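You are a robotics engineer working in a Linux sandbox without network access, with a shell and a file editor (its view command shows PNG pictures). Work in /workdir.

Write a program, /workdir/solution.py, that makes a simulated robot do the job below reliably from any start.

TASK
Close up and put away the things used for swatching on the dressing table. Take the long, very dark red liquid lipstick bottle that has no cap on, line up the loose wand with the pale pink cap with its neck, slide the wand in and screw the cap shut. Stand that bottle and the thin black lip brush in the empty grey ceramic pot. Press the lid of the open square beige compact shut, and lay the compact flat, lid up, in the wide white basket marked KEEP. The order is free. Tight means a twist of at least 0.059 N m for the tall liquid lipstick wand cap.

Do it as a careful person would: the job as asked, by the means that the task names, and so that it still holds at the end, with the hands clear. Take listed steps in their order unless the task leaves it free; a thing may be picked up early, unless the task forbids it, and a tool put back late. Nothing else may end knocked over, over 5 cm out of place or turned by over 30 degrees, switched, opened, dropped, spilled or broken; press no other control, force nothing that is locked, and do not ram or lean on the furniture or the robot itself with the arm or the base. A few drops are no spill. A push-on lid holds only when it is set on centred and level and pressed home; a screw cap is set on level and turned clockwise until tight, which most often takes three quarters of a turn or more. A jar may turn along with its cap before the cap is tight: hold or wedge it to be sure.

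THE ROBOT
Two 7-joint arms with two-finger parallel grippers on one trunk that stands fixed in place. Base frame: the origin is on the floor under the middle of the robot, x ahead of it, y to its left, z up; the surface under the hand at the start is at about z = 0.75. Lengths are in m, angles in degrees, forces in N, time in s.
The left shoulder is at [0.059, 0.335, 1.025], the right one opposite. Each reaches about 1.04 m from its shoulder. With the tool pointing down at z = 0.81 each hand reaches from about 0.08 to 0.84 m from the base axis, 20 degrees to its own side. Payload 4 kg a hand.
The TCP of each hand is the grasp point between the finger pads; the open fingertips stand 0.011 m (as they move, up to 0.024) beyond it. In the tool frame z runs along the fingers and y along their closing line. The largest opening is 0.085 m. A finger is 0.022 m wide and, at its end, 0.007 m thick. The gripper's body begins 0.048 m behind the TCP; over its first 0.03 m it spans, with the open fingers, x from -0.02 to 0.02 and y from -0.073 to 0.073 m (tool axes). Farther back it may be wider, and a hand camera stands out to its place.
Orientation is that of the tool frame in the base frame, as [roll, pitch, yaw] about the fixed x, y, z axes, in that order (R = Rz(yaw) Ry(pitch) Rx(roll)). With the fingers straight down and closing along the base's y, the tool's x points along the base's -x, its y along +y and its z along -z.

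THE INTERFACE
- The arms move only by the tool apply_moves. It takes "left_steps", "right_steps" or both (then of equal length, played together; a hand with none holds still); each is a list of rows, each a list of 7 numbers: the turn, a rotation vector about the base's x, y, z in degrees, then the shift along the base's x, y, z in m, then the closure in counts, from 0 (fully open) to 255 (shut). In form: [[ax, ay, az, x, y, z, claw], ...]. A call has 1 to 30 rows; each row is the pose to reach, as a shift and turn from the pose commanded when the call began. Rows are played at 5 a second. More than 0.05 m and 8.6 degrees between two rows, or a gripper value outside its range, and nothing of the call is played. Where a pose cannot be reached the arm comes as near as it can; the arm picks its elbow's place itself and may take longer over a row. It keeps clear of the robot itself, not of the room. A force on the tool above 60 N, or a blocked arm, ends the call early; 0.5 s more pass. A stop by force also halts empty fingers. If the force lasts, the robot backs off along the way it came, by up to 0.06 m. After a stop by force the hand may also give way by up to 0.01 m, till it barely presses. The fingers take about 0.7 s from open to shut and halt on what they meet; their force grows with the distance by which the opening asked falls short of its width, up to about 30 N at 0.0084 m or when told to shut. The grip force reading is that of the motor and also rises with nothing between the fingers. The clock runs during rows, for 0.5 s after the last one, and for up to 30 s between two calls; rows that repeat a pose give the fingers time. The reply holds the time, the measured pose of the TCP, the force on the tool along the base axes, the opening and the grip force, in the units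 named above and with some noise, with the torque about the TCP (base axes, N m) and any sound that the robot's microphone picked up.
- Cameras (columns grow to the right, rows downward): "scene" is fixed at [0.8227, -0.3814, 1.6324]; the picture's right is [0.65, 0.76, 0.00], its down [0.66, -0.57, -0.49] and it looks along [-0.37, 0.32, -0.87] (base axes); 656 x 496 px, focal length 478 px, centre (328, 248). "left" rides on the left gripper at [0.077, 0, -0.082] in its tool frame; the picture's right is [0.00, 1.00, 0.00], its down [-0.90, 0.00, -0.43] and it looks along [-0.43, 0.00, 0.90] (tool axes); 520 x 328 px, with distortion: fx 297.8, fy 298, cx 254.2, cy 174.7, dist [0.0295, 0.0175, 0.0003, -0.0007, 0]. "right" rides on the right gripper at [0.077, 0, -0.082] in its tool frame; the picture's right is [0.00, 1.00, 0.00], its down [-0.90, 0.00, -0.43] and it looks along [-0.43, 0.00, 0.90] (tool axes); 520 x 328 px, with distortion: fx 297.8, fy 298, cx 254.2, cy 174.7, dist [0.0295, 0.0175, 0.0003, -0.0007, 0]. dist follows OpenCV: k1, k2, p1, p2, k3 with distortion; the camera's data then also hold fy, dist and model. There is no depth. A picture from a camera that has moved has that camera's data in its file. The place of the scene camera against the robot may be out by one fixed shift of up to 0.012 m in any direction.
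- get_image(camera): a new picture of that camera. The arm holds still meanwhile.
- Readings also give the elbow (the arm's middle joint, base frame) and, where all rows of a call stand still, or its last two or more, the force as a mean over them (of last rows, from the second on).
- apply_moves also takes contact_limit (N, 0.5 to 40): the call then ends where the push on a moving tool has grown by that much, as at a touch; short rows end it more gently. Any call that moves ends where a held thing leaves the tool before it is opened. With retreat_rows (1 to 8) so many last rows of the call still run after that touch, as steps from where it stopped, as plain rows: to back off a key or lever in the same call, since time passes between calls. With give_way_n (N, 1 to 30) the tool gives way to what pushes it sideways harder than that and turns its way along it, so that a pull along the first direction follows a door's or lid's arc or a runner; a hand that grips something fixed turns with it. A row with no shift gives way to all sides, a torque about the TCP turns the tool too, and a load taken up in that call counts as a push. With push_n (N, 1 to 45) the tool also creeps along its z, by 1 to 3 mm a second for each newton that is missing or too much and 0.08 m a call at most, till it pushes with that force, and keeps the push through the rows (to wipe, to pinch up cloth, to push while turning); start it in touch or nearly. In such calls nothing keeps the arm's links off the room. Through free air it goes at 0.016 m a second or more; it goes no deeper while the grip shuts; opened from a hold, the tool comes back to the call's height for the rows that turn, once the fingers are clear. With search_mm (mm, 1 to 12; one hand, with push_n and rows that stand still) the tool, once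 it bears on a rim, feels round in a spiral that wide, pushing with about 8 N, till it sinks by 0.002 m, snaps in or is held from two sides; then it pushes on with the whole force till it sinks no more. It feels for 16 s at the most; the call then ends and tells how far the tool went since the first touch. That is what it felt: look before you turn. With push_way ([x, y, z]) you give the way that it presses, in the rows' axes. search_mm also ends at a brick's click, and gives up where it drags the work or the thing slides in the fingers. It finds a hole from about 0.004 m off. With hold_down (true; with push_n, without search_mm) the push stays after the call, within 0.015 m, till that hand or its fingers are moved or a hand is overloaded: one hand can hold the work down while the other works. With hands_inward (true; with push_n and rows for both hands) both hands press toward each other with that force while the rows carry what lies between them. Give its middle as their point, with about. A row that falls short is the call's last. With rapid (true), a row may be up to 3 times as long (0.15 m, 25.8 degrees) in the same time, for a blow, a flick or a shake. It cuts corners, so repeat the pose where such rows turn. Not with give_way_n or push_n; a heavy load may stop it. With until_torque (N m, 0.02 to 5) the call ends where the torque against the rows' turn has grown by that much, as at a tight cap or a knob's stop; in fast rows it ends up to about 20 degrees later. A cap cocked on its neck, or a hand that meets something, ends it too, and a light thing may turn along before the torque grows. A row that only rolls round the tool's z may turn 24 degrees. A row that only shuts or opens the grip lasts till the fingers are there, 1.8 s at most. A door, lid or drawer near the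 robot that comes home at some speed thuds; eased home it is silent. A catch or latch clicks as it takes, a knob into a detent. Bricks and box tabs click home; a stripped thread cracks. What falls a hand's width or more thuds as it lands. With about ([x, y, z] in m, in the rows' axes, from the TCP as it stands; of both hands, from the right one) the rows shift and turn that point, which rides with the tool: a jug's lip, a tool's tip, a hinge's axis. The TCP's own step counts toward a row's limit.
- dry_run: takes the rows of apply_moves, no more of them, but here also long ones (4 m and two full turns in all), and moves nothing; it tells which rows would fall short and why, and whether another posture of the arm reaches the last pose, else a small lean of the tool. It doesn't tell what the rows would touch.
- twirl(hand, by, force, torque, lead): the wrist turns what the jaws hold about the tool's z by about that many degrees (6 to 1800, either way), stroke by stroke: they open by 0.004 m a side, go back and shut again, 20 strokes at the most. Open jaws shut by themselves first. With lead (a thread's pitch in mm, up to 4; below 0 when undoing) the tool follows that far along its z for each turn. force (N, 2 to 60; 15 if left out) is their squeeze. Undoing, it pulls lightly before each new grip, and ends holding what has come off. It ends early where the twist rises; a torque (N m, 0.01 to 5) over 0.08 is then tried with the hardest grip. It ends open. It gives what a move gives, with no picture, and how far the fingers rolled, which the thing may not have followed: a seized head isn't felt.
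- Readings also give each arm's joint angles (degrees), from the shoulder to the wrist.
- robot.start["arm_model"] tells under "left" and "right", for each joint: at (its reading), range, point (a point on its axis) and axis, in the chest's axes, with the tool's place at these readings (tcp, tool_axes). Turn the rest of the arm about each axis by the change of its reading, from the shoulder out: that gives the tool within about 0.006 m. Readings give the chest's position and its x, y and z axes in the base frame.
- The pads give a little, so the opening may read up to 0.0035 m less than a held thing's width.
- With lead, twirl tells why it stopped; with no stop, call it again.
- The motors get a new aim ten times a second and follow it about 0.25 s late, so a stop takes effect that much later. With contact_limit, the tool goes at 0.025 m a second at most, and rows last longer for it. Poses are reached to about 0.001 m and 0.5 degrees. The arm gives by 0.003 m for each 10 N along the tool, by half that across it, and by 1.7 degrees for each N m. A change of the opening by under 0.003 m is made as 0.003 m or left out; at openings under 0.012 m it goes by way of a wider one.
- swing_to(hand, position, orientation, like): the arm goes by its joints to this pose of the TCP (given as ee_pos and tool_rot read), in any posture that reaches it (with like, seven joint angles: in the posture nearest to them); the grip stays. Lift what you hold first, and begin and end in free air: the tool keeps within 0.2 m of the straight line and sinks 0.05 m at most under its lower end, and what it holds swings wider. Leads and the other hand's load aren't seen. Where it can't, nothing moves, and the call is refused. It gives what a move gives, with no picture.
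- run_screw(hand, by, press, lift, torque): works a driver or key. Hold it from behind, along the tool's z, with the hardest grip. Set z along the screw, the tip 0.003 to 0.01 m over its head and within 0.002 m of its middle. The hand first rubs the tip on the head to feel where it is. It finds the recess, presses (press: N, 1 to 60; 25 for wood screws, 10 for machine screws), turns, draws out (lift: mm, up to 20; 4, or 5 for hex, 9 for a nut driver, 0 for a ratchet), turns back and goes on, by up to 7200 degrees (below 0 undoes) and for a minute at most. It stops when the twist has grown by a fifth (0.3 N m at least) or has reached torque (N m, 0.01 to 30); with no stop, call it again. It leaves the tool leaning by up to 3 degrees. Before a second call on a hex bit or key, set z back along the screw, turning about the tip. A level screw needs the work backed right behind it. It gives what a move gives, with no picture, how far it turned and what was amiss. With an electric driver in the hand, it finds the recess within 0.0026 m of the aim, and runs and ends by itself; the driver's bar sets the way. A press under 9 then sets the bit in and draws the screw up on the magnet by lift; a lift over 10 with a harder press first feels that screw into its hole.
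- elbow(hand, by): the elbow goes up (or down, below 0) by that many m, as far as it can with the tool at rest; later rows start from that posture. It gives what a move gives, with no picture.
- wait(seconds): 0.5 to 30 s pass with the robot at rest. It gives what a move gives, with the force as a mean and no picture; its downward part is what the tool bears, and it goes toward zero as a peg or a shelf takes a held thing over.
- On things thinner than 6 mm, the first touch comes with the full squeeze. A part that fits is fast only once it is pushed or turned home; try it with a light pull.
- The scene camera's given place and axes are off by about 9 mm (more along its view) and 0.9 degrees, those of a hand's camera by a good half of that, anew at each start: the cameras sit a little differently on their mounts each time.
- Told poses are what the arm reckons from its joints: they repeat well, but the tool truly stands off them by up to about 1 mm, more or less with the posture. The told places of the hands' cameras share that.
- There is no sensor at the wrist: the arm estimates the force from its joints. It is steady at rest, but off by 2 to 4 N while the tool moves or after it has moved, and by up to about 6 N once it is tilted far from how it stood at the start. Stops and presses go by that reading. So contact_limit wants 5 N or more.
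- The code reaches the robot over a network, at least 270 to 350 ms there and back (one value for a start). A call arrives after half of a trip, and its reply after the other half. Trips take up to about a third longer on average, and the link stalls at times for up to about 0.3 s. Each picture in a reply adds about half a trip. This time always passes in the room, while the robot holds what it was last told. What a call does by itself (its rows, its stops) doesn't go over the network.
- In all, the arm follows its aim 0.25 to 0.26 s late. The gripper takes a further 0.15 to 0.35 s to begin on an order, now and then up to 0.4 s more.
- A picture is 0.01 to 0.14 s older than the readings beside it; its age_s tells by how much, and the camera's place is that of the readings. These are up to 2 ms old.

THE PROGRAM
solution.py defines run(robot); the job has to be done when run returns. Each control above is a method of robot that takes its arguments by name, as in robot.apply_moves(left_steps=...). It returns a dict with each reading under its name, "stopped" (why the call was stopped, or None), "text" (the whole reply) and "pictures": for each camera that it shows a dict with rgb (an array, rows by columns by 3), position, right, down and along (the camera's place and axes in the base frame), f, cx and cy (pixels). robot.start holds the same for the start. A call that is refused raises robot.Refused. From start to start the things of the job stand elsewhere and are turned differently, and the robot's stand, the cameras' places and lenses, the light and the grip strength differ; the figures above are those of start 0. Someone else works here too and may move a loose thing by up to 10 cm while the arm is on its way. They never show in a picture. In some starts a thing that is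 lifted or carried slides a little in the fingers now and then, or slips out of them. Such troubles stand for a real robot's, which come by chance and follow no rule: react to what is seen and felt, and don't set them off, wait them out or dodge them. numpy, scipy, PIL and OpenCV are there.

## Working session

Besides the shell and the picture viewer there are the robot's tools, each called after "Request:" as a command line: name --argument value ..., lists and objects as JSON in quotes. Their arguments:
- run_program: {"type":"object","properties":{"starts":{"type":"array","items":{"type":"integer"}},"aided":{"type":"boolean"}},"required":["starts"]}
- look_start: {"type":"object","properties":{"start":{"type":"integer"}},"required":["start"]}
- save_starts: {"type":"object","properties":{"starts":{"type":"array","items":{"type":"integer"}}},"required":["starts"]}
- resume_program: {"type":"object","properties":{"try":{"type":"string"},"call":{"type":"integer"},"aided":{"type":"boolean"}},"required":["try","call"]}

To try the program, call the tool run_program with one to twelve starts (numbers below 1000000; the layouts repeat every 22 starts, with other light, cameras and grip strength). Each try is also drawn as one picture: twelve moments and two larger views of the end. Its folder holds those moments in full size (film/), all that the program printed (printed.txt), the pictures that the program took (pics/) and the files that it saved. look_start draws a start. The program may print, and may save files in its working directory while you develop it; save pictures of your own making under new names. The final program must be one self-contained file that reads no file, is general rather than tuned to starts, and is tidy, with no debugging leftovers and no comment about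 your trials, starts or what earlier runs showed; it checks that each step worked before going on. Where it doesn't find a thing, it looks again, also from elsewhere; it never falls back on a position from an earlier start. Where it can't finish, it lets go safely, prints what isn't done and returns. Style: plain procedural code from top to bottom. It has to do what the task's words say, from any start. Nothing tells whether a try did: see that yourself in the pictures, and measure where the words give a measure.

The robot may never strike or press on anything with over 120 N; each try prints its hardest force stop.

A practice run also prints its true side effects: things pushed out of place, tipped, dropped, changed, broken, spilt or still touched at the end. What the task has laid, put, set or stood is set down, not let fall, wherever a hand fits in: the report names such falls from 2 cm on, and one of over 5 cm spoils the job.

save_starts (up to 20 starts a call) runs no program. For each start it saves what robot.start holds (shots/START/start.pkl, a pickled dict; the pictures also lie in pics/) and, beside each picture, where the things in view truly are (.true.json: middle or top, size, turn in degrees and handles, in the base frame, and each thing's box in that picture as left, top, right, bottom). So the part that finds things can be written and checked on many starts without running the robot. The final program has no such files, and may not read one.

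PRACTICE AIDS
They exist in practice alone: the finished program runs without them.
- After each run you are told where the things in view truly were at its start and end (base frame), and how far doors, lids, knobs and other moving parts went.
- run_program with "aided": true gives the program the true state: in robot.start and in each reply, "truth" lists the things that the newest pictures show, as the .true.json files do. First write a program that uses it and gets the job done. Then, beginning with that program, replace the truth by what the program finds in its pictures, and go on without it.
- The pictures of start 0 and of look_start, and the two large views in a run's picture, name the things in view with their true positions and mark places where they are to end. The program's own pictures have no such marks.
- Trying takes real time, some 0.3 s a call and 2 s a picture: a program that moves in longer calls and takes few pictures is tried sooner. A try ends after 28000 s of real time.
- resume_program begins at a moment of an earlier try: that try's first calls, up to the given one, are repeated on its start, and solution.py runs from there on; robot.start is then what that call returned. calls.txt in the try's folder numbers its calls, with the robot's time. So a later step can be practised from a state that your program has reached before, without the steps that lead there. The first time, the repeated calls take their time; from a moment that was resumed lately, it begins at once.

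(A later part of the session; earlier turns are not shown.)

Request:
run_program --starts '[140,141,142,143,144,145,147,148,149,151]' --aided true

```text
start 140: the program ran to its end; ended at 961 s after 478 calls; force stops 0; side effects: none; picture: runs/022_start140/film.png
truly, at the start (base frame, m): lip brush middle [0.353, -0.18, 0.753], turned -90.0 degrees; brush pot top [0.7, -0.098, 0.754], turned -92.0 degrees; tall liquid lipstick middle [0.384, 0.15, 0.758], turned -90.0 degrees; blush compact lid middle [0.478, -0.177, 0.793], turned to 80.0 degrees (shut 0.0, open 135.0); blush compact middle [0.474, -0.208, 0.754], turned -7.0 degrees; keep basket top [0.601, 0.103, 0.752], turned 112.0 degrees; keep basket middle [0.601, 0.103, 0.778], turned 112.0 degrees; tall liquid lipstick wand cap middle [0.435, 0.29, 0.758], turned -90.0 degrees; cooler door middle [0.737, -0.315, 0.88], turned to 0.0 degrees (shut 0.0, open 115.0); round liquid lipstick wand cap middle [0.61, 0.432, 0.758], turned -139.0 degrees; swatch tile middle [0.735, 0.343, 0.753], turned 0.0 degrees; brush pot middle [0.7, -0.098, 0.792], turned -92.0 degrees; round liquid lipstick middle [0.596, 0.449, 0.758], turned -139.0 degrees; lipstick carton flap middle [0.609, 0.548, 0.832], turned to -0.0 degrees (shut 0.0, open 170.0); lipstick carton flap middle [0.636, 0.55, 0.832], turned to -0.0 degrees (shut 0.0, open 170.0); desk calendar middle [0.82, -0.155, 0.785], turned -90.0 degrees
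truly, at the end (base frame, m): lip brush middle [0.686, -0.102, 0.817], turned 96.0 degrees; tall liquid lipstick middle [0.694, -0.09, 0.8], turned -109.0 degrees; blush compact lid middle [0.6, 0.103, 0.764], turned to -0.0 degrees (shut 0.0, open 135.0); blush compact middle [0.6, 0.103, 0.757], turned -68.0 degrees; keep basket top [0.601, 0.103, 0.752], turned 112.0 degrees; lipstick carton flap middle [0.609, 0.548, 0.832], turned to -0.0 degrees (shut 0.0, open 170.0); round liquid lipstick middle [0.596, 0.449, 0.758], turned -139.0 degrees; round liquid lipstick wand cap middle [0.61, 0.432, 0.758], turned -139.0 degrees; lipstick carton flap middle [0.636, 0.55, 0.832], turned to -0.0 degrees (shut 0.0, open 170.0); clear-topped lipstick cap middle [0.6, 0.57, 0.803], turned -86.0 degrees; lipstick carton middle [0.609, 0.548, 0.792], turned -86.0 degrees; clear-topped lipstick cap middle [0.599, 0.589, 0.803], turned -86.0 degrees; cooler door middle [0.737, -0.315, 0.88], turned to 0.0 degrees (shut 0.0, open 115.0); lipstick carton middle [0.636, 0.55, 0.792], turned -86.0 degrees; clear-topped lipstick cap middle [0.596, 0.611, 0.803], turned -86.0 degrees; clear-topped lipstick cap middle [0.62, 0.591, 0.803], turned -90.0 degrees
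truly, parts that move: blush compact lid turns from 0 (shut) to 135 (open) degrees: 80 at the start, -0 to 80 on the way, -0 at the end; cooler door turns from 0 (shut) to 115 (open) degrees: 0 at the start, 0 to 0 on the way, 0 at the end; lipstick carton flap turns from 0 (shut) to 170 (open) degrees: -0 at the start, -0 to -0 on the way, -0 at the end; lipstick carton flap turns from 0 (shut) to 170 (open) degrees: -0 at the start, -0 to -0 on the way, -0 at the end; make-up remover spray trigger turns from 0 (shut) to 20 (open) degrees: -0 at the start, -0 to -0 on the way, -0 at the end; right unit top drawer slides from 0 (shut) to 400 (open) mm: 0 at the start, 0 to 0 on the way, 0 at the end; parcel scale tare button slides from 0 (shut) to 2 (open) mm: -0 at the start, -0 to -0 on the way, -0 at the end; lipstick carton flap turns from 0 (shut) to 170 (open) degrees: -0 at the start, -0 to -0 on the way, -0 at the end
Done.

start 141: the program ran to its end; ended at 877 s after 421 calls; force stops 0; side effects: none; picture: runs/022_start141/film.png
truly, at the start (base frame, m): lip brush middle [0.353, -0.23, 0.753], turned -90.0 degrees; brush pot top [0.598, -0.114, 0.754], turned -7.0 degrees; tall liquid lipstick middle [0.384, 0.1, 0.758], turned -90.0 degrees; blush compact lid middle [0.369, -0.034, 0.793], turned to 80.0 degrees (shut 0.0, open 135.0); blush compact middle [0.341, -0.02, 0.754], turned -117.0 degrees; keep basket top [0.648, 0.1, 0.752], turned -90.0 degrees; brush pot middle [0.598, -0.114, 0.792], turned -7.0 degrees; cooler door middle [0.737, -0.365, 0.88], turned to 0.0 degrees (shut 0.0, open 115.0); tall liquid lipstick wand cap middle [0.435, 0.24, 0.758], turned -90.0 degrees; keep basket middle [0.648, 0.1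, 0.778], turned -90.0 degrees; round liquid lipstick wand cap middle [0.61, 0.382, 0.758], turned -139.0 degrees; round liquid lipstick middle [0.595, 0.399, 0.758], turned -139.0 degrees; swatch tile middle [0.735, 0.293, 0.753], turned 0.0 degrees; lipstick carton flap middle [0.609, 0.498, 0.832], turned to -0.0 degrees (shut 0.0, open 170.0); lipstick carton flap middle [0.635, 0.5, 0.832], turned to -0.0 degrees (shut 0.0, open 170.0); desk calendar middle [0.82, -0.205, 0.785], turned -90.0 degrees
truly, at the end (base frame, m): lip brush middle [0.583, -0.11, 0.818], turned 150.0 degrees; blush compact lid middle [0.644, 0.099, 0.764], turned to -0.0 degrees (shut 0.0, open 135.0); blush compact middle [0.644, 0.099, 0.757], turned -90.0 degrees; keep basket top [0.648, 0.1, 0.752], turned -90.0 degrees; cooler door middle [0.737, -0.365, 0.88], turned to 0.0 degrees (shut 0.0, open 115.0); swatch tile middle [0.735, 0.293, 0.753], turned 0.0 degrees; keep basket middle [0.648, 0.1, 0.778], turned -90.0 degrees
truly, parts that move: blush compact lid turns from 0 (shut) to 135 (open) degrees: 80 at the start, -0 to 80 on the way, -0 at the end; cooler door turns from 0 (shut) to 115 (open) degrees: 0 at the start, 0 to 0 on the way, 0 at the end; lipstick carton flap turns from 0 (shut) to 170 (open) degrees: -0 at the start, -0 to -0 on the way, -0 at the end; lipstick carton flap turns from 0 (shut) to 170 (open) degrees: -0 at the start, -0 to -0 on the way, -0 at the end; parcel scale tare button slides from 0 (shut) to 2 (open) mm: -0 at the start, -0 to -0 on the way, -0 at the end; make-up remover spray trigger turns from 0 (shut) to 20 (open) degrees: -0 at the start, -0 to -0 on the way, -0 at the end
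Done.

start 142: the program ran to its end; ended at 1212 s after 576 calls; force stops 0; side effects: none; picture: runs/022_start142/film.png
truly, at the start (base frame, m): lip brush middle [0.403, -0.23, 0.753], turned -90.0 degrees; brush pot top [0.689, -0.26, 0.754], turned -101.0 degrees; tall liquid lipstick middle [0.434, 0.1, 0.758], turned -90.0 degrees; blush compact lid middle [0.408, -0.059, 0.793], turned to 80.0 degrees (shut 0.0, open 135.0); blush compact middle [0.388, -0.083, 0.754], turned -39.0 degrees; keep basket top [0.643, 0.119, 0.752], turned -178.0 degrees; keep basket middle [0.643, 0.119, 0.778], turned -178.0 degrees; tall liquid lipstick wand cap middle [0.485, 0.24, 0.758], turned -90.0 degrees; brush pot middle [0.689, -0.26, 0.792], turned -101.0 degrees; round liquid lipstick wand cap middle [0.66, 0.382, 0.758], turned -139.0 degrees; cooler door middle [0.787, -0.365, 0.88], turned to 0.0 degrees (shut 0.0, open 115.0); round liquid lipstick middle [0.646, 0.399, 0.758], turned -139.0 degrees; swatch tile middle [0.785, 0.293, 0.753], turned 0.0 degrees; parcel scale tare button middle [0.829, -0.08, 0.769], slid to -0.0 (shut 0.0, open 0.002); lipstick carton flap middle [0.659, 0.498, 0.832], turned to -0.0 degrees (shut 0.0, open 170.0); lipstick carton flap middle [0.686, 0.5, 0.832], turned to -0.0 degrees (shut 0.0, open 170.0)
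truly, at the end (base frame, m): lip brush middle [0.672, -0.244, 0.826], turned -166.0 degrees; blush compact lid middle [0.642, 0.118, 0.764], turned to -0.0 degrees (shut 0.0, open 135.0); keep basket top [0.643, 0.118, 0.752], turned -178.0 degrees; round liquid lipstick middle [0.646, 0.399, 0.758], turned -139.0 degrees; lipstick carton middle [0.659, 0.498, 0.792], turned -86.0 degrees; round liquid lipstick wand cap middle [0.66, 0.382, 0.758], turned -139.0 degrees; lipstick carton middle [0.686, 0.5, 0.792], turned -86.0 degrees; brush pot middle [0.689, -0.26, 0.792], turned -101.0 degrees; cooler door middle [0.787, -0.365, 0.88], turned to 0.0 degrees (shut 0.0, open 115.0); give away basket middle [0.48, 0.7, 0.778], turned -90.0 degrees; lip stain basket middle [0.665, 0.6, 0.778], turned -86.0 degrees; keep basket middle [0.643, 0.118, 0.778], turned -178.0 degrees; right unit top drawer middle [0.605, -0.29, 0.612], slid to 0.0 (shut 0.0, open 0.4); swatch tile middle [0.785, 0.293, 0.753], turned 0.0 degrees
truly, parts that move: blush compact lid turns from 0 (shut) to 135 (open) degrees: 80 at the start, -0 to 80 on the way, -0 at the end; cooler door turns from 0 (shut) to 115 (open) degrees: 0 at the start, 0 to 0 on the way, 0 at the end; parcel scale tare button slides from 0 (shut) to 2 (open) mm: -0 at the start, -0 to -0 on the way, -0 at the end; lipstick carton flap turns from 0 (shut) to 170 (open) degrees: -0 at the start, -0 to -0 on the way, -0 at the end; lipstick carton flap turns from 0 (shut) to 170 (open) degrees: -0 at the start, -0 to -0 on the way, -0 at the end; make-up remover spray trigger turns from 0 (shut) to 20 (open) degrees: -0 at the start, -0 to -0 on the way, -0 at the end; right unit top drawer slides from 0 (shut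) to 400 (open) mm: 0 at the start, 0 to 0 on the way, 0 at the end; lipstick carton flap turns from 0 (shut) to 170 (open) degrees: -0 at the start, -0 to -0 on the way, -0 at the end
Not done: stand the lipstick in the pot.

start 143: the program ran to its end; ended at 1229 s after 582 calls; force stops 0; side effects: blush compact was let fall 4 cm into its place; picture: runs/022_start143/film.png
truly, at the start (base frame, m): lip brush middle [0.353, -0.23, 0.753], turned -90.0 degrees; brush pot top [0.57, -0.304, 0.754], turned -48.0 degrees; tall liquid lipstick middle [0.384, 0.1, 0.758], turned -90.0 degrees; blush compact lid middle [0.311, 0.022, 0.793], turned to 80.0 degrees (shut 0.0, open 135.0); blush compact middle [0.342, 0.02, 0.754], turned 87.0 degrees; keep basket top [0.64, 0.05, 0.752], turned -89.0 degrees; brush pot middle [0.57, -0.304, 0.792], turned -48.0 degrees; tall liquid lipstick wand cap middle [0.435, 0.24, 0.758], turned -90.0 degrees; cooler door middle [0.737, -0.365, 0.88], turned to 0.0 degrees (shut 0.0, open 115.0); round liquid lipstick wand cap middle [0.61, 0.382, 0.758], turned -139.0 degrees; round liquid lipstick middle [0.596, 0.399, 0.758], turned -139.0 degrees; lipstick carton flap middle [0.609, 0.498, 0.832], turned to -0.0 degrees (shut 0.0, open 170.0); keep basket middle [0.64, 0.05, 0.778], turned -89.0 degrees; lipstick carton flap middle [0.636, 0.5, 0.832], turned to -0.0 degrees (shut 0.0, open 170.0); lipstick carton middle [0.609, 0.498, 0.792], turned -86.0 degrees; parcel scale tare button middle [0.779, -0.08, 0.769], slid to -0.0 (shut 0.0, open 0.002)
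truly, at the end (base frame, m): brush pot top [0.57, -0.304, 0.754], turned -48.0 degrees; tall liquid lipstick middle [0.511, -0.317, 0.759], turned 145.0 degrees; blush compact lid middle [0.62, 0.07, 0.764], turned to -0.0 degrees (shut 0.0, open 135.0); blush compact middle [0.62, 0.07, 0.757], turned -179.0 degrees; keep basket top [0.641, 0.049, 0.752], turned -89.0 degrees; brush pot middle [0.57, -0.304, 0.792], turned -48.0 degrees; tall liquid lipstick wand cap middle [0.518, -0.306, 0.759], turned -35.0 degrees; round liquid lipstick middle [0.596, 0.399, 0.758], turned -139.0 degrees; round liquid lipstick wand cap middle [0.61, 0.382, 0.758], turned -139.0 degrees; cooler door middle [0.737, -0.365, 0.88], turned to 0.0 degrees (shut 0.0, open 115.0); swatch tile middle [0.735, 0.293, 0.753], turned 0.0 degrees
truly, parts that move: blush compact lid turns from 0 (shut) to 135 (open) degrees: 80 at the start, -0 to 80 on the way, -0 at the end; cooler door turns from 0 (shut) to 115 (open) degrees: 0 at the start, 0 to 0 on the way, 0 at the end; lipstick carton flap turns from 0 (shut) to 170 (open) degrees: -0 at the start, -0 to -0 on the way, -0 at the end; lipstick carton flap turns from 0 (shut) to 170 (open) degrees: -0 at the start, -0 to -0 on the way, -0 at the end; parcel scale tare button slides from 0 (shut) to 2 (open) mm: -0 at the start, -0 to -0 on the way, -0 at the end; lipstick twist barrel turns from 0 (shut) to 360 (open) degrees: -0 at the start, -0 to -0 on the way, -0 at the end; lipstick twist barrel turns from 0 (shut) to 360 (open) degrees: -0 at the start, -0 to -0 on the way, -0 at the end; lipstick twist barrel turns from 0 (shut) to 360 (open) degrees: -0 at the start, -0 to -0 on the way, -0 at the end
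Not done: stand the lipstick in the pot.

start 144: the program ran to its end; ended at 1514 s after 724 calls; force stops 0; side effects: lip brush on the floor; lip brush was dropped, not set down; picture: runs/022_start144/film.png
truly, at the start (base frame, m): lip brush middle [0.353, -0.18, 0.753], turned -90.0 degrees; brush pot top [0.708, -0.121, 0.754], turned 70.0 degrees; tall liquid lipstick middle [0.384, 0.15, 0.758], turned -90.0 degrees; blush compact lid middle [0.435, -0.097, 0.793], turned to 80.0 degrees (shut 0.0, open 135.0); blush compact middle [0.458, -0.075, 0.754], turned 134.0 degrees; keep basket top [0.6, 0.115, 0.752], turned 7.0 degrees; tall liquid lipstick wand cap middle [0.435, 0.29, 0.758], turned -90.0 degrees; keep basket middle [0.6, 0.115, 0.778], turned 7.0 degrees; round liquid lipstick wand cap middle [0.61, 0.432, 0.758], turned -139.0 degrees; round liquid lipstick middle [0.596, 0.449, 0.758], turned -139.0 degrees; swatch tile middle [0.735, 0.343, 0.753], turned 0.0 degrees; lipstick carton flap middle [0.609, 0.548, 0.832], turned to -0.0 degrees (shut 0.0, open 170.0); lipstick carton flap middle [0.636, 0.55, 0.832], turned to -0.0 degrees (shut 0.0, open 170.0); cooler door middle [0.737, -0.315, 0.88], turned to 0.0 degrees (shut 0.0, open 115.0); brush pot middle [0.708, -0.121, 0.792], turned 70.0 degrees; lipstick carton middle [0.609, 0.548, 0.792], turned -86.0 degrees
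truly, at the end (base frame, m): brush pot top [0.708, -0.121, 0.754], turned 70.0 degrees; tall liquid lipstick middle [0.871, -0.119, 0.758], turned 69.0 degrees; blush compact lid middle [0.6, 0.119, 0.764], turned to -0.0 degrees (shut 0.0, open 135.0); blush compact middle [0.6, 0.119, 0.757], turned -173.0 degrees; keep basket top [0.601, 0.115, 0.752], turned 7.0 degrees; lipstick carton flap middle [0.609, 0.548, 0.832], turned to -0.0 degrees (shut 0.0, open 170.0); round liquid lipstick middle [0.596, 0.449, 0.758], turned -139.0 degrees; round liquid lipstick wand cap middle [0.61, 0.432, 0.758], turned -139.0 degrees; lipstick carton flap middle [0.636, 0.55, 0.832], turned to -0.0 degrees (shut 0.0, open 170.0); lipstick carton middle [0.609, 0.548, 0.792], turned -86.0 degrees; clear-topped lipstick cap middle [0.599, 0.589, 0.803], turned -86.0 degrees; cooler door middle [0.737, -0.315, 0.88], turned to 0.0 degrees (shut 0.0, open 115.0); lipstick carton middle [0.636, 0.55, 0.792], turned -86.0 degrees; clear-topped lipstick cap middle [0.596, 0.611, 0.803], turned -86.0 degrees; clear-topped lipstick cap middle [0.62, 0.591, 0.803], turned -90.0 degrees; clear-topped lipstick cap middle [0.641, 0.575, 0.803], turned -86.0 degrees
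truly, parts that move: blush compact lid turns from 0 (shut) to 135 (open) degrees: 80 at the start, -0 to 80 on the way, -0 at the end; lipstick carton flap turns from 0 (shut) to 170 (open) degrees: -0 at the start, -0 to -0 on the way, -0 at the end; lipstick carton flap turns from 0 (shut) to 170 (open) degrees: -0 at the start, -0 to -0 on the way, -0 at the end; cooler door turns from 0 (shut) to 115 (open) degrees: 0 at the start, 0 to 0 on the way, 0 at the end; parcel scale tare button slides from 0 (shut) to 2 (open) mm: -0 at the start, -0 to -0 on the way, -0 at the end; lipstick carton flap turns from 0 (shut) to 170 (open) degrees: -0 at the start, -0 to -0 on the way, -0 at the end
Not done: stand the lipstick in the pot; stand the brush in the pot.

start 145: the program ran to its end; ended at 841 s after 406 calls; force stops 0; side effects: blush was dropped, not set down; blush compact was let fall 6 cm into its place; picture: runs/022_start145/film.png
truly, at the start (base frame, m): lip brush middle [0.403, -0.28, 0.753], turned -90.0 degrees; tall liquid lipstick middle [0.434, 0.05, 0.758], turned -90.0 degrees; blush compact lid middle [0.517, -0.075, 0.793], turned to 80.0 degrees (shut 0.0, open 135.0); blush compact middle [0.49, -0.059, 0.754], turned -121.0 degrees; keep basket top [0.651, 0.025, 0.752], turned 83.0 degrees; tall liquid lipstick wand cap middle [0.485, 0.19, 0.758], turned -90.0 degrees; brush pot middle [0.621, -0.237, 0.792], turned -11.0 degrees; keep basket middle [0.651, 0.025, 0.778], turned 83.0 degrees; round liquid lipstick wand cap middle [0.66, 0.332, 0.758], turned -139.0 degrees; round liquid lipstick middle [0.646, 0.349, 0.758], turned -139.0 degrees; swatch tile middle [0.785, 0.243, 0.753], turned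 0.0 degrees; cooler door middle [0.787, -0.415, 0.88], turned to 0.0 degrees (shut 0.0, open 115.0); lipstick carton flap middle [0.686, 0.45, 0.832], turned to -0.0 degrees (shut 0.0, open 170.0); lipstick carton middle [0.659, 0.448, 0.792], turned -86.0 degrees; lipstick carton middle [0.686, 0.45, 0.792], turned -86.0 degrees; clear-topped lipstick middle [0.65, 0.47, 0.766], turned -86.0 degrees
truly, at the end (base frame, m): lip brush middle [0.614, -0.244, 0.828], turned 75.0 degrees; tall liquid lipstick middle [0.616, -0.23, 0.8], turned -164.0 degrees; blush compact lid middle [0.632, 0.069, 0.764], turned to -0.0 degrees (shut 0.0, open 135.0); blush compact middle [0.632, 0.069, 0.757], turned -97.0 degrees; keep basket top [0.652, 0.024, 0.752], turned 83.0 degrees; tall liquid lipstick wand cap middle [0.616, -0.23, 0.813], turned 56.0 degrees; brush pot middle [0.62, -0.236, 0.792], turned -13.0 degrees; round liquid lipstick middle [0.646, 0.349, 0.758], turned -139.0 degrees; round liquid lipstick wand cap middle [0.66, 0.332, 0.758], turned -139.0 degrees; give away basket middle [0.48, 0.65, 0.778], turned -90.0 degrees; cooler door middle [0.787, -0.415, 0.88], turned to 0.0 degrees (shut 0.0, open 115.0)
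truly, parts that move: blush compact lid turns from 0 (shut) to 135 (open) degrees: 80 at the start, -0 to 80 on the way, -0 at the end; cooler door turns from 0 (shut) to 115 (open) degrees: 0 at the start, 0 to 0 on the way, 0 at the end; lipstick carton flap turns from 0 (shut) to 170 (open) degrees: -0 at the start, -0 to -0 on the way, -0 at the end; lipstick carton flap turns from 0 (shut) to 170 (open) degrees: -0 at the start, -0 to -0 on the way, -0 at the end; lipstick carton flap turns from 0 (shut) to 170 (open) degrees: -0 at the start, -0 to -0 on the way, -0 at the end; parcel scale tare button slides from 0 (shut) to 2 (open) mm: -0 at the start, -0 to -0 on the way, -0 at the end; lipstick bullet slides from 0 (shut) to 16 (open) mm: -0 at the start, -0 to -0 on the way, -0 at the end; lipstick twist barrel turns from 0 (shut) to 360 (open) degrees: -0 at the start, -0 to -0 on the way, -0 at the end
Done.

start 147: the program ran to its end; ended at 741 s after 370 calls; force stops 0; side effects: none; picture: runs/022_start147/film.png
truly, at the start (base frame, m): lip brush middle [0.403, -0.23, 0.753], turned -90.0 degrees; brush pot top [0.689, -0.232, 0.754], turned -140.0 degrees; tall liquid lipstick middle [0.434, 0.1, 0.758], turned -90.0 degrees; blush compact lid middle [0.461, 0.013, 0.793], turned to 80.0 degrees (shut 0.0, open 135.0); blush compact middle [0.479, -0.012, 0.754], turned 36.0 degrees; keep basket top [0.698, 0.1, 0.752], turned -90.0 degrees; tall liquid lipstick wand cap middle [0.485, 0.24, 0.758], turned -90.0 degrees; round liquid lipstick middle [0.646, 0.399, 0.758], turned -139.0 degrees; round liquid lipstick wand cap middle [0.66, 0.382, 0.758], turned -139.0 degrees; keep basket middle [0.698, 0.1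, 0.778], turned -90.0 degrees; lipstick carton flap middle [0.659, 0.498, 0.832], turned to -0.0 degrees (shut 0.0, open 170.0); lipstick carton flap middle [0.686, 0.5, 0.832], turned to -0.0 degrees (shut 0.0, open 170.0); lipstick carton middle [0.659, 0.498, 0.792], turned -86.0 degrees; clear-topped lipstick cap middle [0.65, 0.52, 0.803], turned -86.0 degrees; lipstick twist barrel middle [0.65, 0.52, 0.8], turned to -0.0 degrees (shut 0.0, open 360.0); lipstick carton middle [0.686, 0.5, 0.792], turned -86.0 degrees
truly, at the end (base frame, m): lip brush middle [0.713, -0.231, 0.817], turned 93.0 degrees; brush pot top [0.7, -0.228, 0.754], turned -138.0 degrees; tall liquid lipstick middle [0.6, -0.075, 0.758], turned -117.0 degrees; blush compact lid middle [0.666, 0.13, 0.764], turned to -0.0 degrees (shut 0.0, open 135.0); blush compact middle [0.666, 0.13, 0.757], turned -90.0 degrees; keep basket top [0.687, 0.084, 0.752], turned -90.0 degrees; tall liquid lipstick wand cap middle [0.516, 0.253, 0.759], turned -150.0 degrees; round liquid lipstick middle [0.646, 0.399, 0.758], turned -139.0 degrees; round liquid lipstick wand cap middle [0.66, 0.382, 0.758], turned -139.0 degrees; brush pot middle [0.7, -0.228, 0.792], turned -138.0 degrees; cooler door middle [0.787, -0.365, 0.88], turned to 0.0 degrees (shut 0.0, open 115.0); swatch tile middle [0.785, 0.293, 0.753], turned 0.0 degrees
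truly, parts that move: blush compact lid turns from 0 (shut) to 135 (open) degrees: 80 at the start, -0 to 80 on the way, -0 at the end; lipstick carton flap turns from 0 (shut) to 170 (open) degrees: -0 at the start, -0 to -0 on the way, -0 at the end; lipstick carton flap turns from 0 (shut) to 170 (open) degrees: -0 at the start, -0 to -0 on the way, -0 at the end; lipstick twist barrel turns from 0 (shut) to 360 (open) degrees: -0 at the start, -0 to -0 on the way, -0 at the end; lipstick twist barrel turns from 0 (shut) to 360 (open) degrees: -0 at the start, -0 to -0 on the way, -0 at the end; lipstick twist barrel turns from 0 (shut) to 360 (open) degrees: -0 at the start, -0 to -0 on the way, -0 at the end; cooler door turns from 0 (shut) to 115 (open) degrees: 0 at the start, 0 to 0 on the way, 0 at the end; parcel scale tare button slides from 0 (shut) to 2 (open) mm: -0 at the start, -0 to -0 on the way, -0 at the end
Not done: screw the lipstick shut; stand the lipstick in the pot.

start 148: the program ran to its end; ended at 716 s after 356 calls; force stops 0; side effects: none; picture: runs/022_start148/film.png
truly, at the start (base frame, m): lip brush middle [0.353, -0.28, 0.753], turned -90.0 degrees; brush pot top [0.624, -0.283, 0.754], turned -102.0 degrees; tall liquid lipstick middle [0.384, 0.05, 0.758], turned -90.0 degrees; blush compact lid middle [0.588, -0.136, 0.793], turned to 80.0 degrees (shut 0.0, open 135.0); blush compact middle [0.557, -0.138, 0.754], turned -87.0 degrees; keep basket top [0.648, 0.05, 0.752], turned -90.0 degrees; brush pot middle [0.624, -0.283, 0.792], turned -102.0 degrees; cooler door middle [0.737, -0.415, 0.88], turned to 0.0 degrees (shut 0.0, open 115.0); tall liquid lipstick wand cap middle [0.435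, 0.19, 0.758], turned -90.0 degrees; keep basket middle [0.648, 0.05, 0.778], turned -90.0 degrees; desk calendar middle [0.82, -0.255, 0.785], turned -90.0 degrees; cosmetics cooler middle [0.855, -0.415, 0.875], turned -90.0 degrees; right unit top drawer middle [0.555, -0.34, 0.612], slid to 0.0 (shut 0.0, open 0.4); round liquid lipstick wand cap middle [0.61, 0.332, 0.758], turned -139.0 degrees; parcel scale tare button middle [0.779, -0.13, 0.769], slid to -0.0 (shut 0.0, open 0.002); round liquid lipstick middle [0.596, 0.349, 0.758], turned -139.0 degrees
truly, at the end (base frame, m): brush pot top [0.624, -0.283, 0.754], turned -102.0 degrees; tall liquid lipstick middle [0.461, -0.199, 0.759], turned -150.0 degrees; blush compact lid middle [0.628, 0.072, 0.764], turned to -0.0 degrees (shut 0.0, open 135.0); blush compact middle [0.628, 0.072, 0.757], turned 90.0 degrees; keep basket top [0.649, 0.049, 0.752], turned -90.0 degrees; lipstick carton flap middle [0.609, 0.448, 0.832], turned to -0.0 degrees (shut 0.0, open 170.0); clear-topped lipstick cap middle [0.6, 0.47, 0.803], turned -86.0 degrees; lipstick carton flap middle [0.636, 0.45, 0.832], turned to -0.0 degrees (shut 0.0, open 170.0); clear-topped lipstick cap middle [0.599, 0.489, 0.803], turned -86.0 degrees; lipstick carton middle [0.609, 0.448, 0.792], turned -86.0 degrees; clear-topped lipstick cap middle [0.596, 0.511, 0.803], turned -86.0 degrees; round liquid lipstick middle [0.596, 0.349, 0.758], turned -139.0 degrees; clear-topped lipstick cap middle [0.62, 0.491, 0.803], turned -90.0 degrees; clear-topped lipstick cap middle [0.618, 0.509, 0.803], turned -91.0 degrees; lipstick carton middle [0.636, 0.45, 0.792], turned -86.0 degrees; brush pot middle [0.624, -0.283, 0.792], turned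 -102.0 degrees
truly, parts that move: blush compact lid turns from 0 (shut) to 135 (open) degrees: 80 at the start, -0 to 80 on the way, -0 at the end; cooler door turns from 0 (shut) to 115 (open) degrees: 0 at the start, 0 to 0 on the way, 0 at the end; right unit top drawer slides from 0 (shut) to 400 (open) mm: 0 at the start, 0 to 0 on the way, 0 at the end; parcel scale tare button slides from 0 (shut) to 2 (open) mm: -0 at the start, -0 to -0 on the way, -0 at the end; lipstick carton flap turns from 0 (shut) to 170 (open) degrees: -0 at the start, -0 to -0 on the way, -0 at the end; lipstick carton flap turns from 0 (shut) to 170 (open) degrees: -0 at the start, -0 to -0 on the way, -0 at the end; make-up remover spray trigger turns from 0 (shut) to 20 (open) degrees: -0 at the start, -0 to -0 on the way, -0 at the end; lipstick carton flap turns from 0 (shut) to 170 (open) degrees: -0 at the start, -0 to -0 on the way, -0 at the end
Not done: screw the lipstick shut; stand the lipstick in the pot.

start 149: the program ran to its end; ended at 1555 s after 825 calls; force stops 0; side effects: none; picture: runs/022_start149/film.png
truly, at the start (base frame, m): lip brush middle [0.403, -0.28, 0.753], turned -90.0 degrees; brush pot top [0.647, -0.215, 0.754], turned -167.0 degrees; tall liquid lipstick middle [0.434, 0.05, 0.758], turned -90.0 degrees; blush compact lid middle [0.378, 0.023, 0.793], turned to 80.0 degrees (shut 0.0, open 135.0); blush compact middle [0.378, -0.008, 0.754], turned 0.0 degrees; keep basket top [0.654, 0.015, 0.752], turned -71.0 degrees; tall liquid lipstick wand cap middle [0.485, 0.19, 0.758], turned -90.0 degrees; keep basket middle [0.654, 0.015, 0.778], turned -71.0 degrees; round liquid lipstick wand cap middle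 [0.66, 0.332, 0.758], turned -139.0 degrees; round liquid lipstick middle [0.646, 0.349, 0.758], turned -139.0 degrees; brush pot middle [0.647, -0.215, 0.792], turned -167.0 degrees; swatch tile middle [0.785, 0.243, 0.753], turned 0.0 degrees; lipstick carton flap middle [0.659, 0.448, 0.832], turned to -0.0 degrees (shut 0.0, open 170.0); lipstick carton flap middle [0.686, 0.45, 0.832], turned to -0.0 degrees (shut 0.0, open 170.0); lipstick carton middle [0.659, 0.448, 0.792], turned -86.0 degrees; cooler door middle [0.787, -0.415, 0.88], turned to 0.0 degrees (shut 0.0, open 115.0)
truly, at the end (base frame, m): lip brush middle [0.657, -0.207, 0.817], turned 101.0 degrees; tall liquid lipstick middle [0.487, -0.199, 0.758], turned -117.0 degrees; blush compact lid middle [0.528, 0.031, 0.784], turned to -0.0 degrees (shut 0.0, open 135.0); blush compact middle [0.534, 0.036, 0.784], turned 135.0 degrees; keep basket top [0.654, 0.015, 0.752], turned -71.0 degrees; lipstick carton flap middle [0.659, 0.448, 0.832], turned to -0.0 degrees (shut 0.0, open 170.0); lipstick bullet middle [0.65, 0.47, 0.808], slid to -0.0 (shut 0.0, open 0.016); clear-topped lipstick cap middle [0.65, 0.47, 0.803], turned -86.0 degrees; lipstick twist barrel middle [0.65, 0.47, 0.8], turned to -0.0 degrees (shut 0.0, open 360.0); lipstick bullet middle [0.649, 0.489, 0.808], slid to -0.0 (shut 0.0, open 0.016); clear-topped lipstick cap middle [0.649, 0.489, 0.803], turned -86.0 degrees; lipstick carton flap middle [0.686, 0.45, 0.832], turned to -0.0 degrees (shut 0.0, open 170.0); lipstick twist barrel middle [0.649, 0.489, 0.8], turned to -0.0 degrees (shut 0.0, open 360.0); lipstick bullet middle [0.646, 0.511, 0.808], slid to -0.0 (shut 0.0, open 0.016); lipstick carton middle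 [0.659, 0.448, 0.792], turned -86.0 degrees; clear-topped lipstick cap middle [0.646, 0.511, 0.803], turned -86.0 degrees
truly, parts that move: blush compact lid turns from 0 (shut) to 135 (open) degrees: 80 at the start, -0 to 80 on the way, -0 at the end; lipstick carton flap turns from 0 (shut) to 170 (open) degrees: -0 at the start, -0 to -0 on the way, -0 at the end; lipstick carton flap turns from 0 (shut) to 170 (open) degrees: -0 at the start, -0 to -0 on the way, -0 at the end; cooler door turns from 0 (shut) to 115 (open) degrees: 0 at the start, 0 to 0 on the way, 0 at the end; lipstick carton flap turns from 0 (shut) to 170 (open) degrees: -0 at the start, -0 to -0 on the way, -0 at the end; parcel scale tare button slides from 0 (shut) to 2 (open) mm: -0 at the start, -0 to -0 on the way, -0 at the end; lipstick bullet slides from 0 (shut) to 16 (open) mm: -0 at the start, -0 to -0 on the way, -0 at the end; lipstick twist barrel turns from 0 (shut) to 360 (open) degrees: -0 at the start, -0 to -0 on the way, -0 at the end
Not done: shut the compact; lay the compact in the basket; screw the lipstick shut; stand the lipstick in the pot.

start 151: the program ran to its end; ended at 902 s after 418 calls; force stops 0; side effects: none; picture: runs/022_start151/film.png
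truly, at the start (base frame, m): lip brush middle [0.403, -0.18, 0.753], turned -90.0 degrees; brush pot top [0.71, -0.157, 0.754], turned -65.0 degrees; tall liquid lipstick middle [0.434, 0.15, 0.758], turned -90.0 degrees; blush compact lid middle [0.432, 0.064, 0.793], turned to 80.0 degrees (shut 0.0, open 135.0); blush compact middle [0.401, 0.066, 0.754], turned -94.0 degrees; keep basket top [0.698, 0.15, 0.752], turned -90.0 degrees; tall liquid lipstick wand cap middle [0.485, 0.29, 0.758], turned -90.0 degrees; round liquid lipstick wand cap middle [0.66, 0.432, 0.758], turned -139.0 degrees; round liquid lipstick middle [0.646, 0.449, 0.758], turned -139.0 degrees; brush pot middle [0.71, -0.157, 0.792], turned -65.0 degrees; lipstick carton flap middle [0.659, 0.548, 0.832], turned to -0.0 degrees (shut 0.0, open 170.0); lipstick carton flap middle [0.686, 0.55, 0.832], turned to -0.0 degrees (shut 0.0, open 170.0); keep basket middle [0.698, 0.15, 0.778], turned -90.0 degrees; cooler door middle [0.787, -0.315, 0.88], turned to 0.0 degrees (shut 0.0, open 115.0); lipstick carton middle [0.659, 0.548, 0.792], turned -86.0 degrees; clear-topped lipstick cap middle [0.65, 0.57, 0.803], turned -86.0 degrees
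truly, at the end (base frame, m): lip brush middle [0.695, -0.156, 0.817], turned 96.0 degrees; brush pot top [0.71, -0.157, 0.754], turned -65.0 degrees; tall liquid lipstick middle [0.707, -0.149, 0.8], turned 130.0 degrees; blush compact lid middle [0.677, 0.171, 0.764], turned to -0.0 degrees (shut 0.0, open 135.0); blush compact middle [0.677, 0.171, 0.757], turned 0.0 degrees; keep basket top [0.698, 0.15, 0.752], turned -90.0 degrees; round liquid lipstick middle [0.646, 0.449, 0.758], turned -139.0 degrees; lipstick carton flap middle [0.659, 0.548, 0.832], turned to -0.0 degrees (shut 0.0, open 170.0); round liquid lipstick wand cap middle [0.66, 0.432, 0.758], turned -139.0 degrees; lipstick carton flap middle [0.686, 0.55, 0.832], turned to -0.0 degrees (shut 0.0, open 170.0); lipstick carton middle [0.659, 0.548, 0.792], turned -86.0 degrees; clear-topped lipstick cap middle [0.649, 0.589, 0.803], turned -86.0 degrees; clear-topped lipstick cap middle [0.646, 0.611, 0.803], turned -86.0 degrees; lipstick carton middle [0.686, 0.55, 0.792], turned -86.0 degrees; clear-topped lipstick cap middle [0.67, 0.591, 0.803], turned -90.0 degrees; clear-topped lipstick cap middle [0.691, 0.575, 0.803], turned -86.0 degrees
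truly, parts that move: blush compact lid turns from 0 (shut) to 135 (open) degrees: 80 at the start, -0 to 80 on the way, -0 at the end; lipstick carton flap turns from 0 (shut) to 170 (open) degrees: -0 at the start, -0 to -0 on the way, -0 at the end; lipstick carton flap turns from 0 (shut) to 170 (open) degrees: -0 at the start, -0 to -0 on the way, -0 at the end; cooler door turns from 0 (shut) to 115 (open) degrees: 0 at the start, 0 to 0 on the way, 0 at the end; lipstick twist barrel turns from 0 (shut) to 360 (open) degrees: -0 at the start, -0 to -0 on the way, -0 at the end; lipstick twist barrel turns from 0 (shut) to 360 (open) degrees: -0 at the start, -0 to -0 on the way, -0 at the end; lipstick twist barrel turns from 0 (shut) to 360 (open) degrees: -0 at the start, -0 to -0 on the way, -0 at the end; parcel scale tare button slides from 0 (shut) to 2 (open) mm: -0 at the start, -0 to -0 on the way, -0 at the end
Done.
```

```bash
cd /workdir/dev; python3 sum.py '022*' | sed -E 's/\|.*//; s/ +\)/)/g' | cut -c1-800
```

```text
022_start140 t961 Done. 
     ! 42:STOP(INJ compact stow_compact>) 42:lay 42:stow_compact 62:STOP(INJ compact stow_compact>) 62:lay 62:stow_compact 127:STOP(INJ bottle present) 127:close_lipstick 162:STOP(INJ wand present) 162:close_lipstick 288:STOP(INJ capped bottle carry_t) 288:stand_in_pot 305:STOP(the held thing left the t) 305:stand_in_pot 339:STOP(INJ capped bottle carry_t) 339:stand_in_pot 418:STOP(INJ brush carry_to_pot) 418:stand_in_pot 
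022_start141 t877 Done. 
     ! 37:near(compact 0.79) 44:STOP(INJ compact stow_compact>) 44:lay 44:stow_compact 64:STOP(INJ compact stow_compact>) 64:lay 64:stow_compact 126:STOP(the held thing left the t) 126:close_lipstick 219:STOP(INJ capped bottle carry_t) 219:stand_in_pot 256:STOP(the held thing left the t) 256:stand_in_pot 276:STOP(INJ capped bottle carry_t) 276:stand_in_pot 359:STOP(INJ brush carry_to_pot) 359:stand_in_pot 379:STOP(the held thing left the t) 379:stand_in_pot 
022_start142 t1212 Not done: stand the lipstick in the pot. 
     ! 42:STOP(INJ compact stow_compact>) 42:lay 42:stow_compact 64:STOP(INJ compact stow_compact>) 64:lay 64:stow_compact 128:STOP(INJ bottle present) 128:close_lipstick 165:STOP(INJ wand present) 165:close_lipstick 294:STOP(INJ capped bottle lower_i) 295:lower_into_pot 295:stand_in_pot 302:conf(capped bottle 0.55) 315:lay_ready 322:stand_in_pot 341:lay_ready 348:stand_in_pot 368:lay_ready 375:stand_in_pot 394:lay_ready 401:stand_in_pot 421:lay_ready 428:stand_in_pot ...
022_start143 t1228 Not done: stand the lipstick in the pot. 
     ! 42:STOP(INJ compact stow_compact>) 42:lay 42:stow_compact 105:STOP(INJ bottle present) 105:close_lipstick 207:STOP(INJ capped bottle carry_t) 207:stand_in_pot 214:conf(capped bottle 0.56) 227:lay_ready 234:stand_in_pot 253:lay_ready 260:stand_in_pot 279:lay_ready 286:stand_in_pot 306:lay_ready 313:stand_in_pot 332:lay_ready 339:stand_in_pot 359:lay_ready 366:stand_in_pot 385:lay_ready 392:stand_in_pot 427:STOP(INJ brush carry_to_pot) 427:stand_in_pot ...
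022_start144 t1514 Not done: stand the lipstick in the pot; stand the brush in the pot. 
     ! 42:STOP(INJ compact stow_compact>) 42:lay 42:stow_compact 47:conf(compact 0.87) 63:STOP(INJ compact stow_compact>) 63:lay 63:stow_compact 128:STOP(INJ bottle present) 128:close_lipstick 184:STOP(INJ wand present) 184:close_lipstick 288:STOP(INJ capped bottle carry_t) 288:stand_in_pot 328:STOP(INJ capped bottle lower_i) 329:lower_into_pot 329:stand_in_pot 337:conf(capped bottle 0.56) 351:lay_ready 358:stand_in_pot 377:lay_ready 384:stand_in_pot 404:lay_ready 411:stand_in_pot 430:lay_ready ...
022_start145 t841 Done. 
     ! 42:STOP(INJ compact stow_compact>) 42:lay 42:stow_compact 47:conf(compact 0.90) 51:conf(basket 0.87) 54:near(compact 0.66) 64:STOP(INJ compact stow_compact>) 106:STOP(INJ bottle present) 106:close_lipstick 144:STOP(INJ wand present) 144:close_lipstick 243:STOP(the held thing left the t) 243:lay 279:STOP(INJ capped bottle carry_t) 279:stand_in_pot 297:STOP(INJ capped bottle carry_t) 297:stand_in_pot 363:STOP(INJ brush lower_into_pot) 366:lower_into_pot 366:stand_in_pot 374:conf(brush 0.52) 387:lay_ready 
022_start147 t741 Not done: screw the lipstick shut; stand the lipstick in the pot. 
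     ! 42:STOP(INJ compact stow_compact>) 42:lay 42:stow_compact 53:conf(basket 0.90) 63:STOP(INJ compact stow_compact>) 63:lay 63:stow_compact 75:near(compact 0.60) 126:STOP(INJ bottle present) 126:close_lipstick 145:take 145:lay_ready 145:close_lipstick 158:near(bottle 0.64) 159:take 159:lay_ready 159:close_lipstick 173:take 173:lay_ready 173:close_lipstick 190:take 190:lay_ready 190:close_lipstick 206:take ...
022_start148 t716 Not done: screw the lipstick shut; stand the lipstick in the pot. 
     ! 42:STOP(INJ compact stow_compact>) 42:lay 42:stow_compact 63:STOP(INJ compact stow_compact>) 63:lay 63:stow_compact 118:near(bottle 0.04) 118:still_there 118:take 118:close_lipstick 153:STOP(the held thing left the t) 153:close_lipstick 170:conf(wand 0.78) 172:conf(wand 0.70) 186:lay_ready 186:close_lipstick 206:lay_ready 206:close_lipstick 225:lay_ready 225:close_lipstick 245:lay_ready 245:close_lipstick 264:lay_ready 264:close_lipstick ...
022_start149 t1554 Not done: shut the compact; lay the compact in the basket; screw the lipstick shut; stand the lipstick in the pot. 
     ! 42:STOP(INJ compact stow_compact>) 42:lay 42:stow_compact 47:conf(open compact 0.51) 76:shut_compact 76:stow_compact 93:shut_compact 93:stow_compact 110:shut_compact 110:stow_compact 128:shut_compact 128:stow_compact 144:shut_compact 144:stow_compact 161:shut_compact 161:stow_compact 178:shut_compact 178:stow_compact 213:STOP(INJ bottle present) 213:close_lipstick 230:near(bottle 0.70) 278:line_up 278:insert_wand 278:close_lipstick ...
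022_start151 t902 Done. 
     ! 35:near(compact 0.72) 41:STOP(INJ compact stow_compact>) 41:lay 41:stow_compact 60:STOP(INJ compact stow_compact>) 60:lay 60:stow_compact 74:near(compact 0.05) 74:still_there 74:take 74:stow_compact 137:STOP(INJ bottle present) 137:close_lipstick 171:STOP(INJ wand present) 171:close_lipstick 273:STOP(INJ capped bottle carry_t) 273:stand_in_pot 290:STOP(INJ capped bottle carry_t) 290:stand_in_pot 343:conf(pot 0.87) 377:STOP(INJ brush lower_into_pot) 380:lower_into_pot 380:stand_in_pot 386:conf(pot 0.88) ...
```

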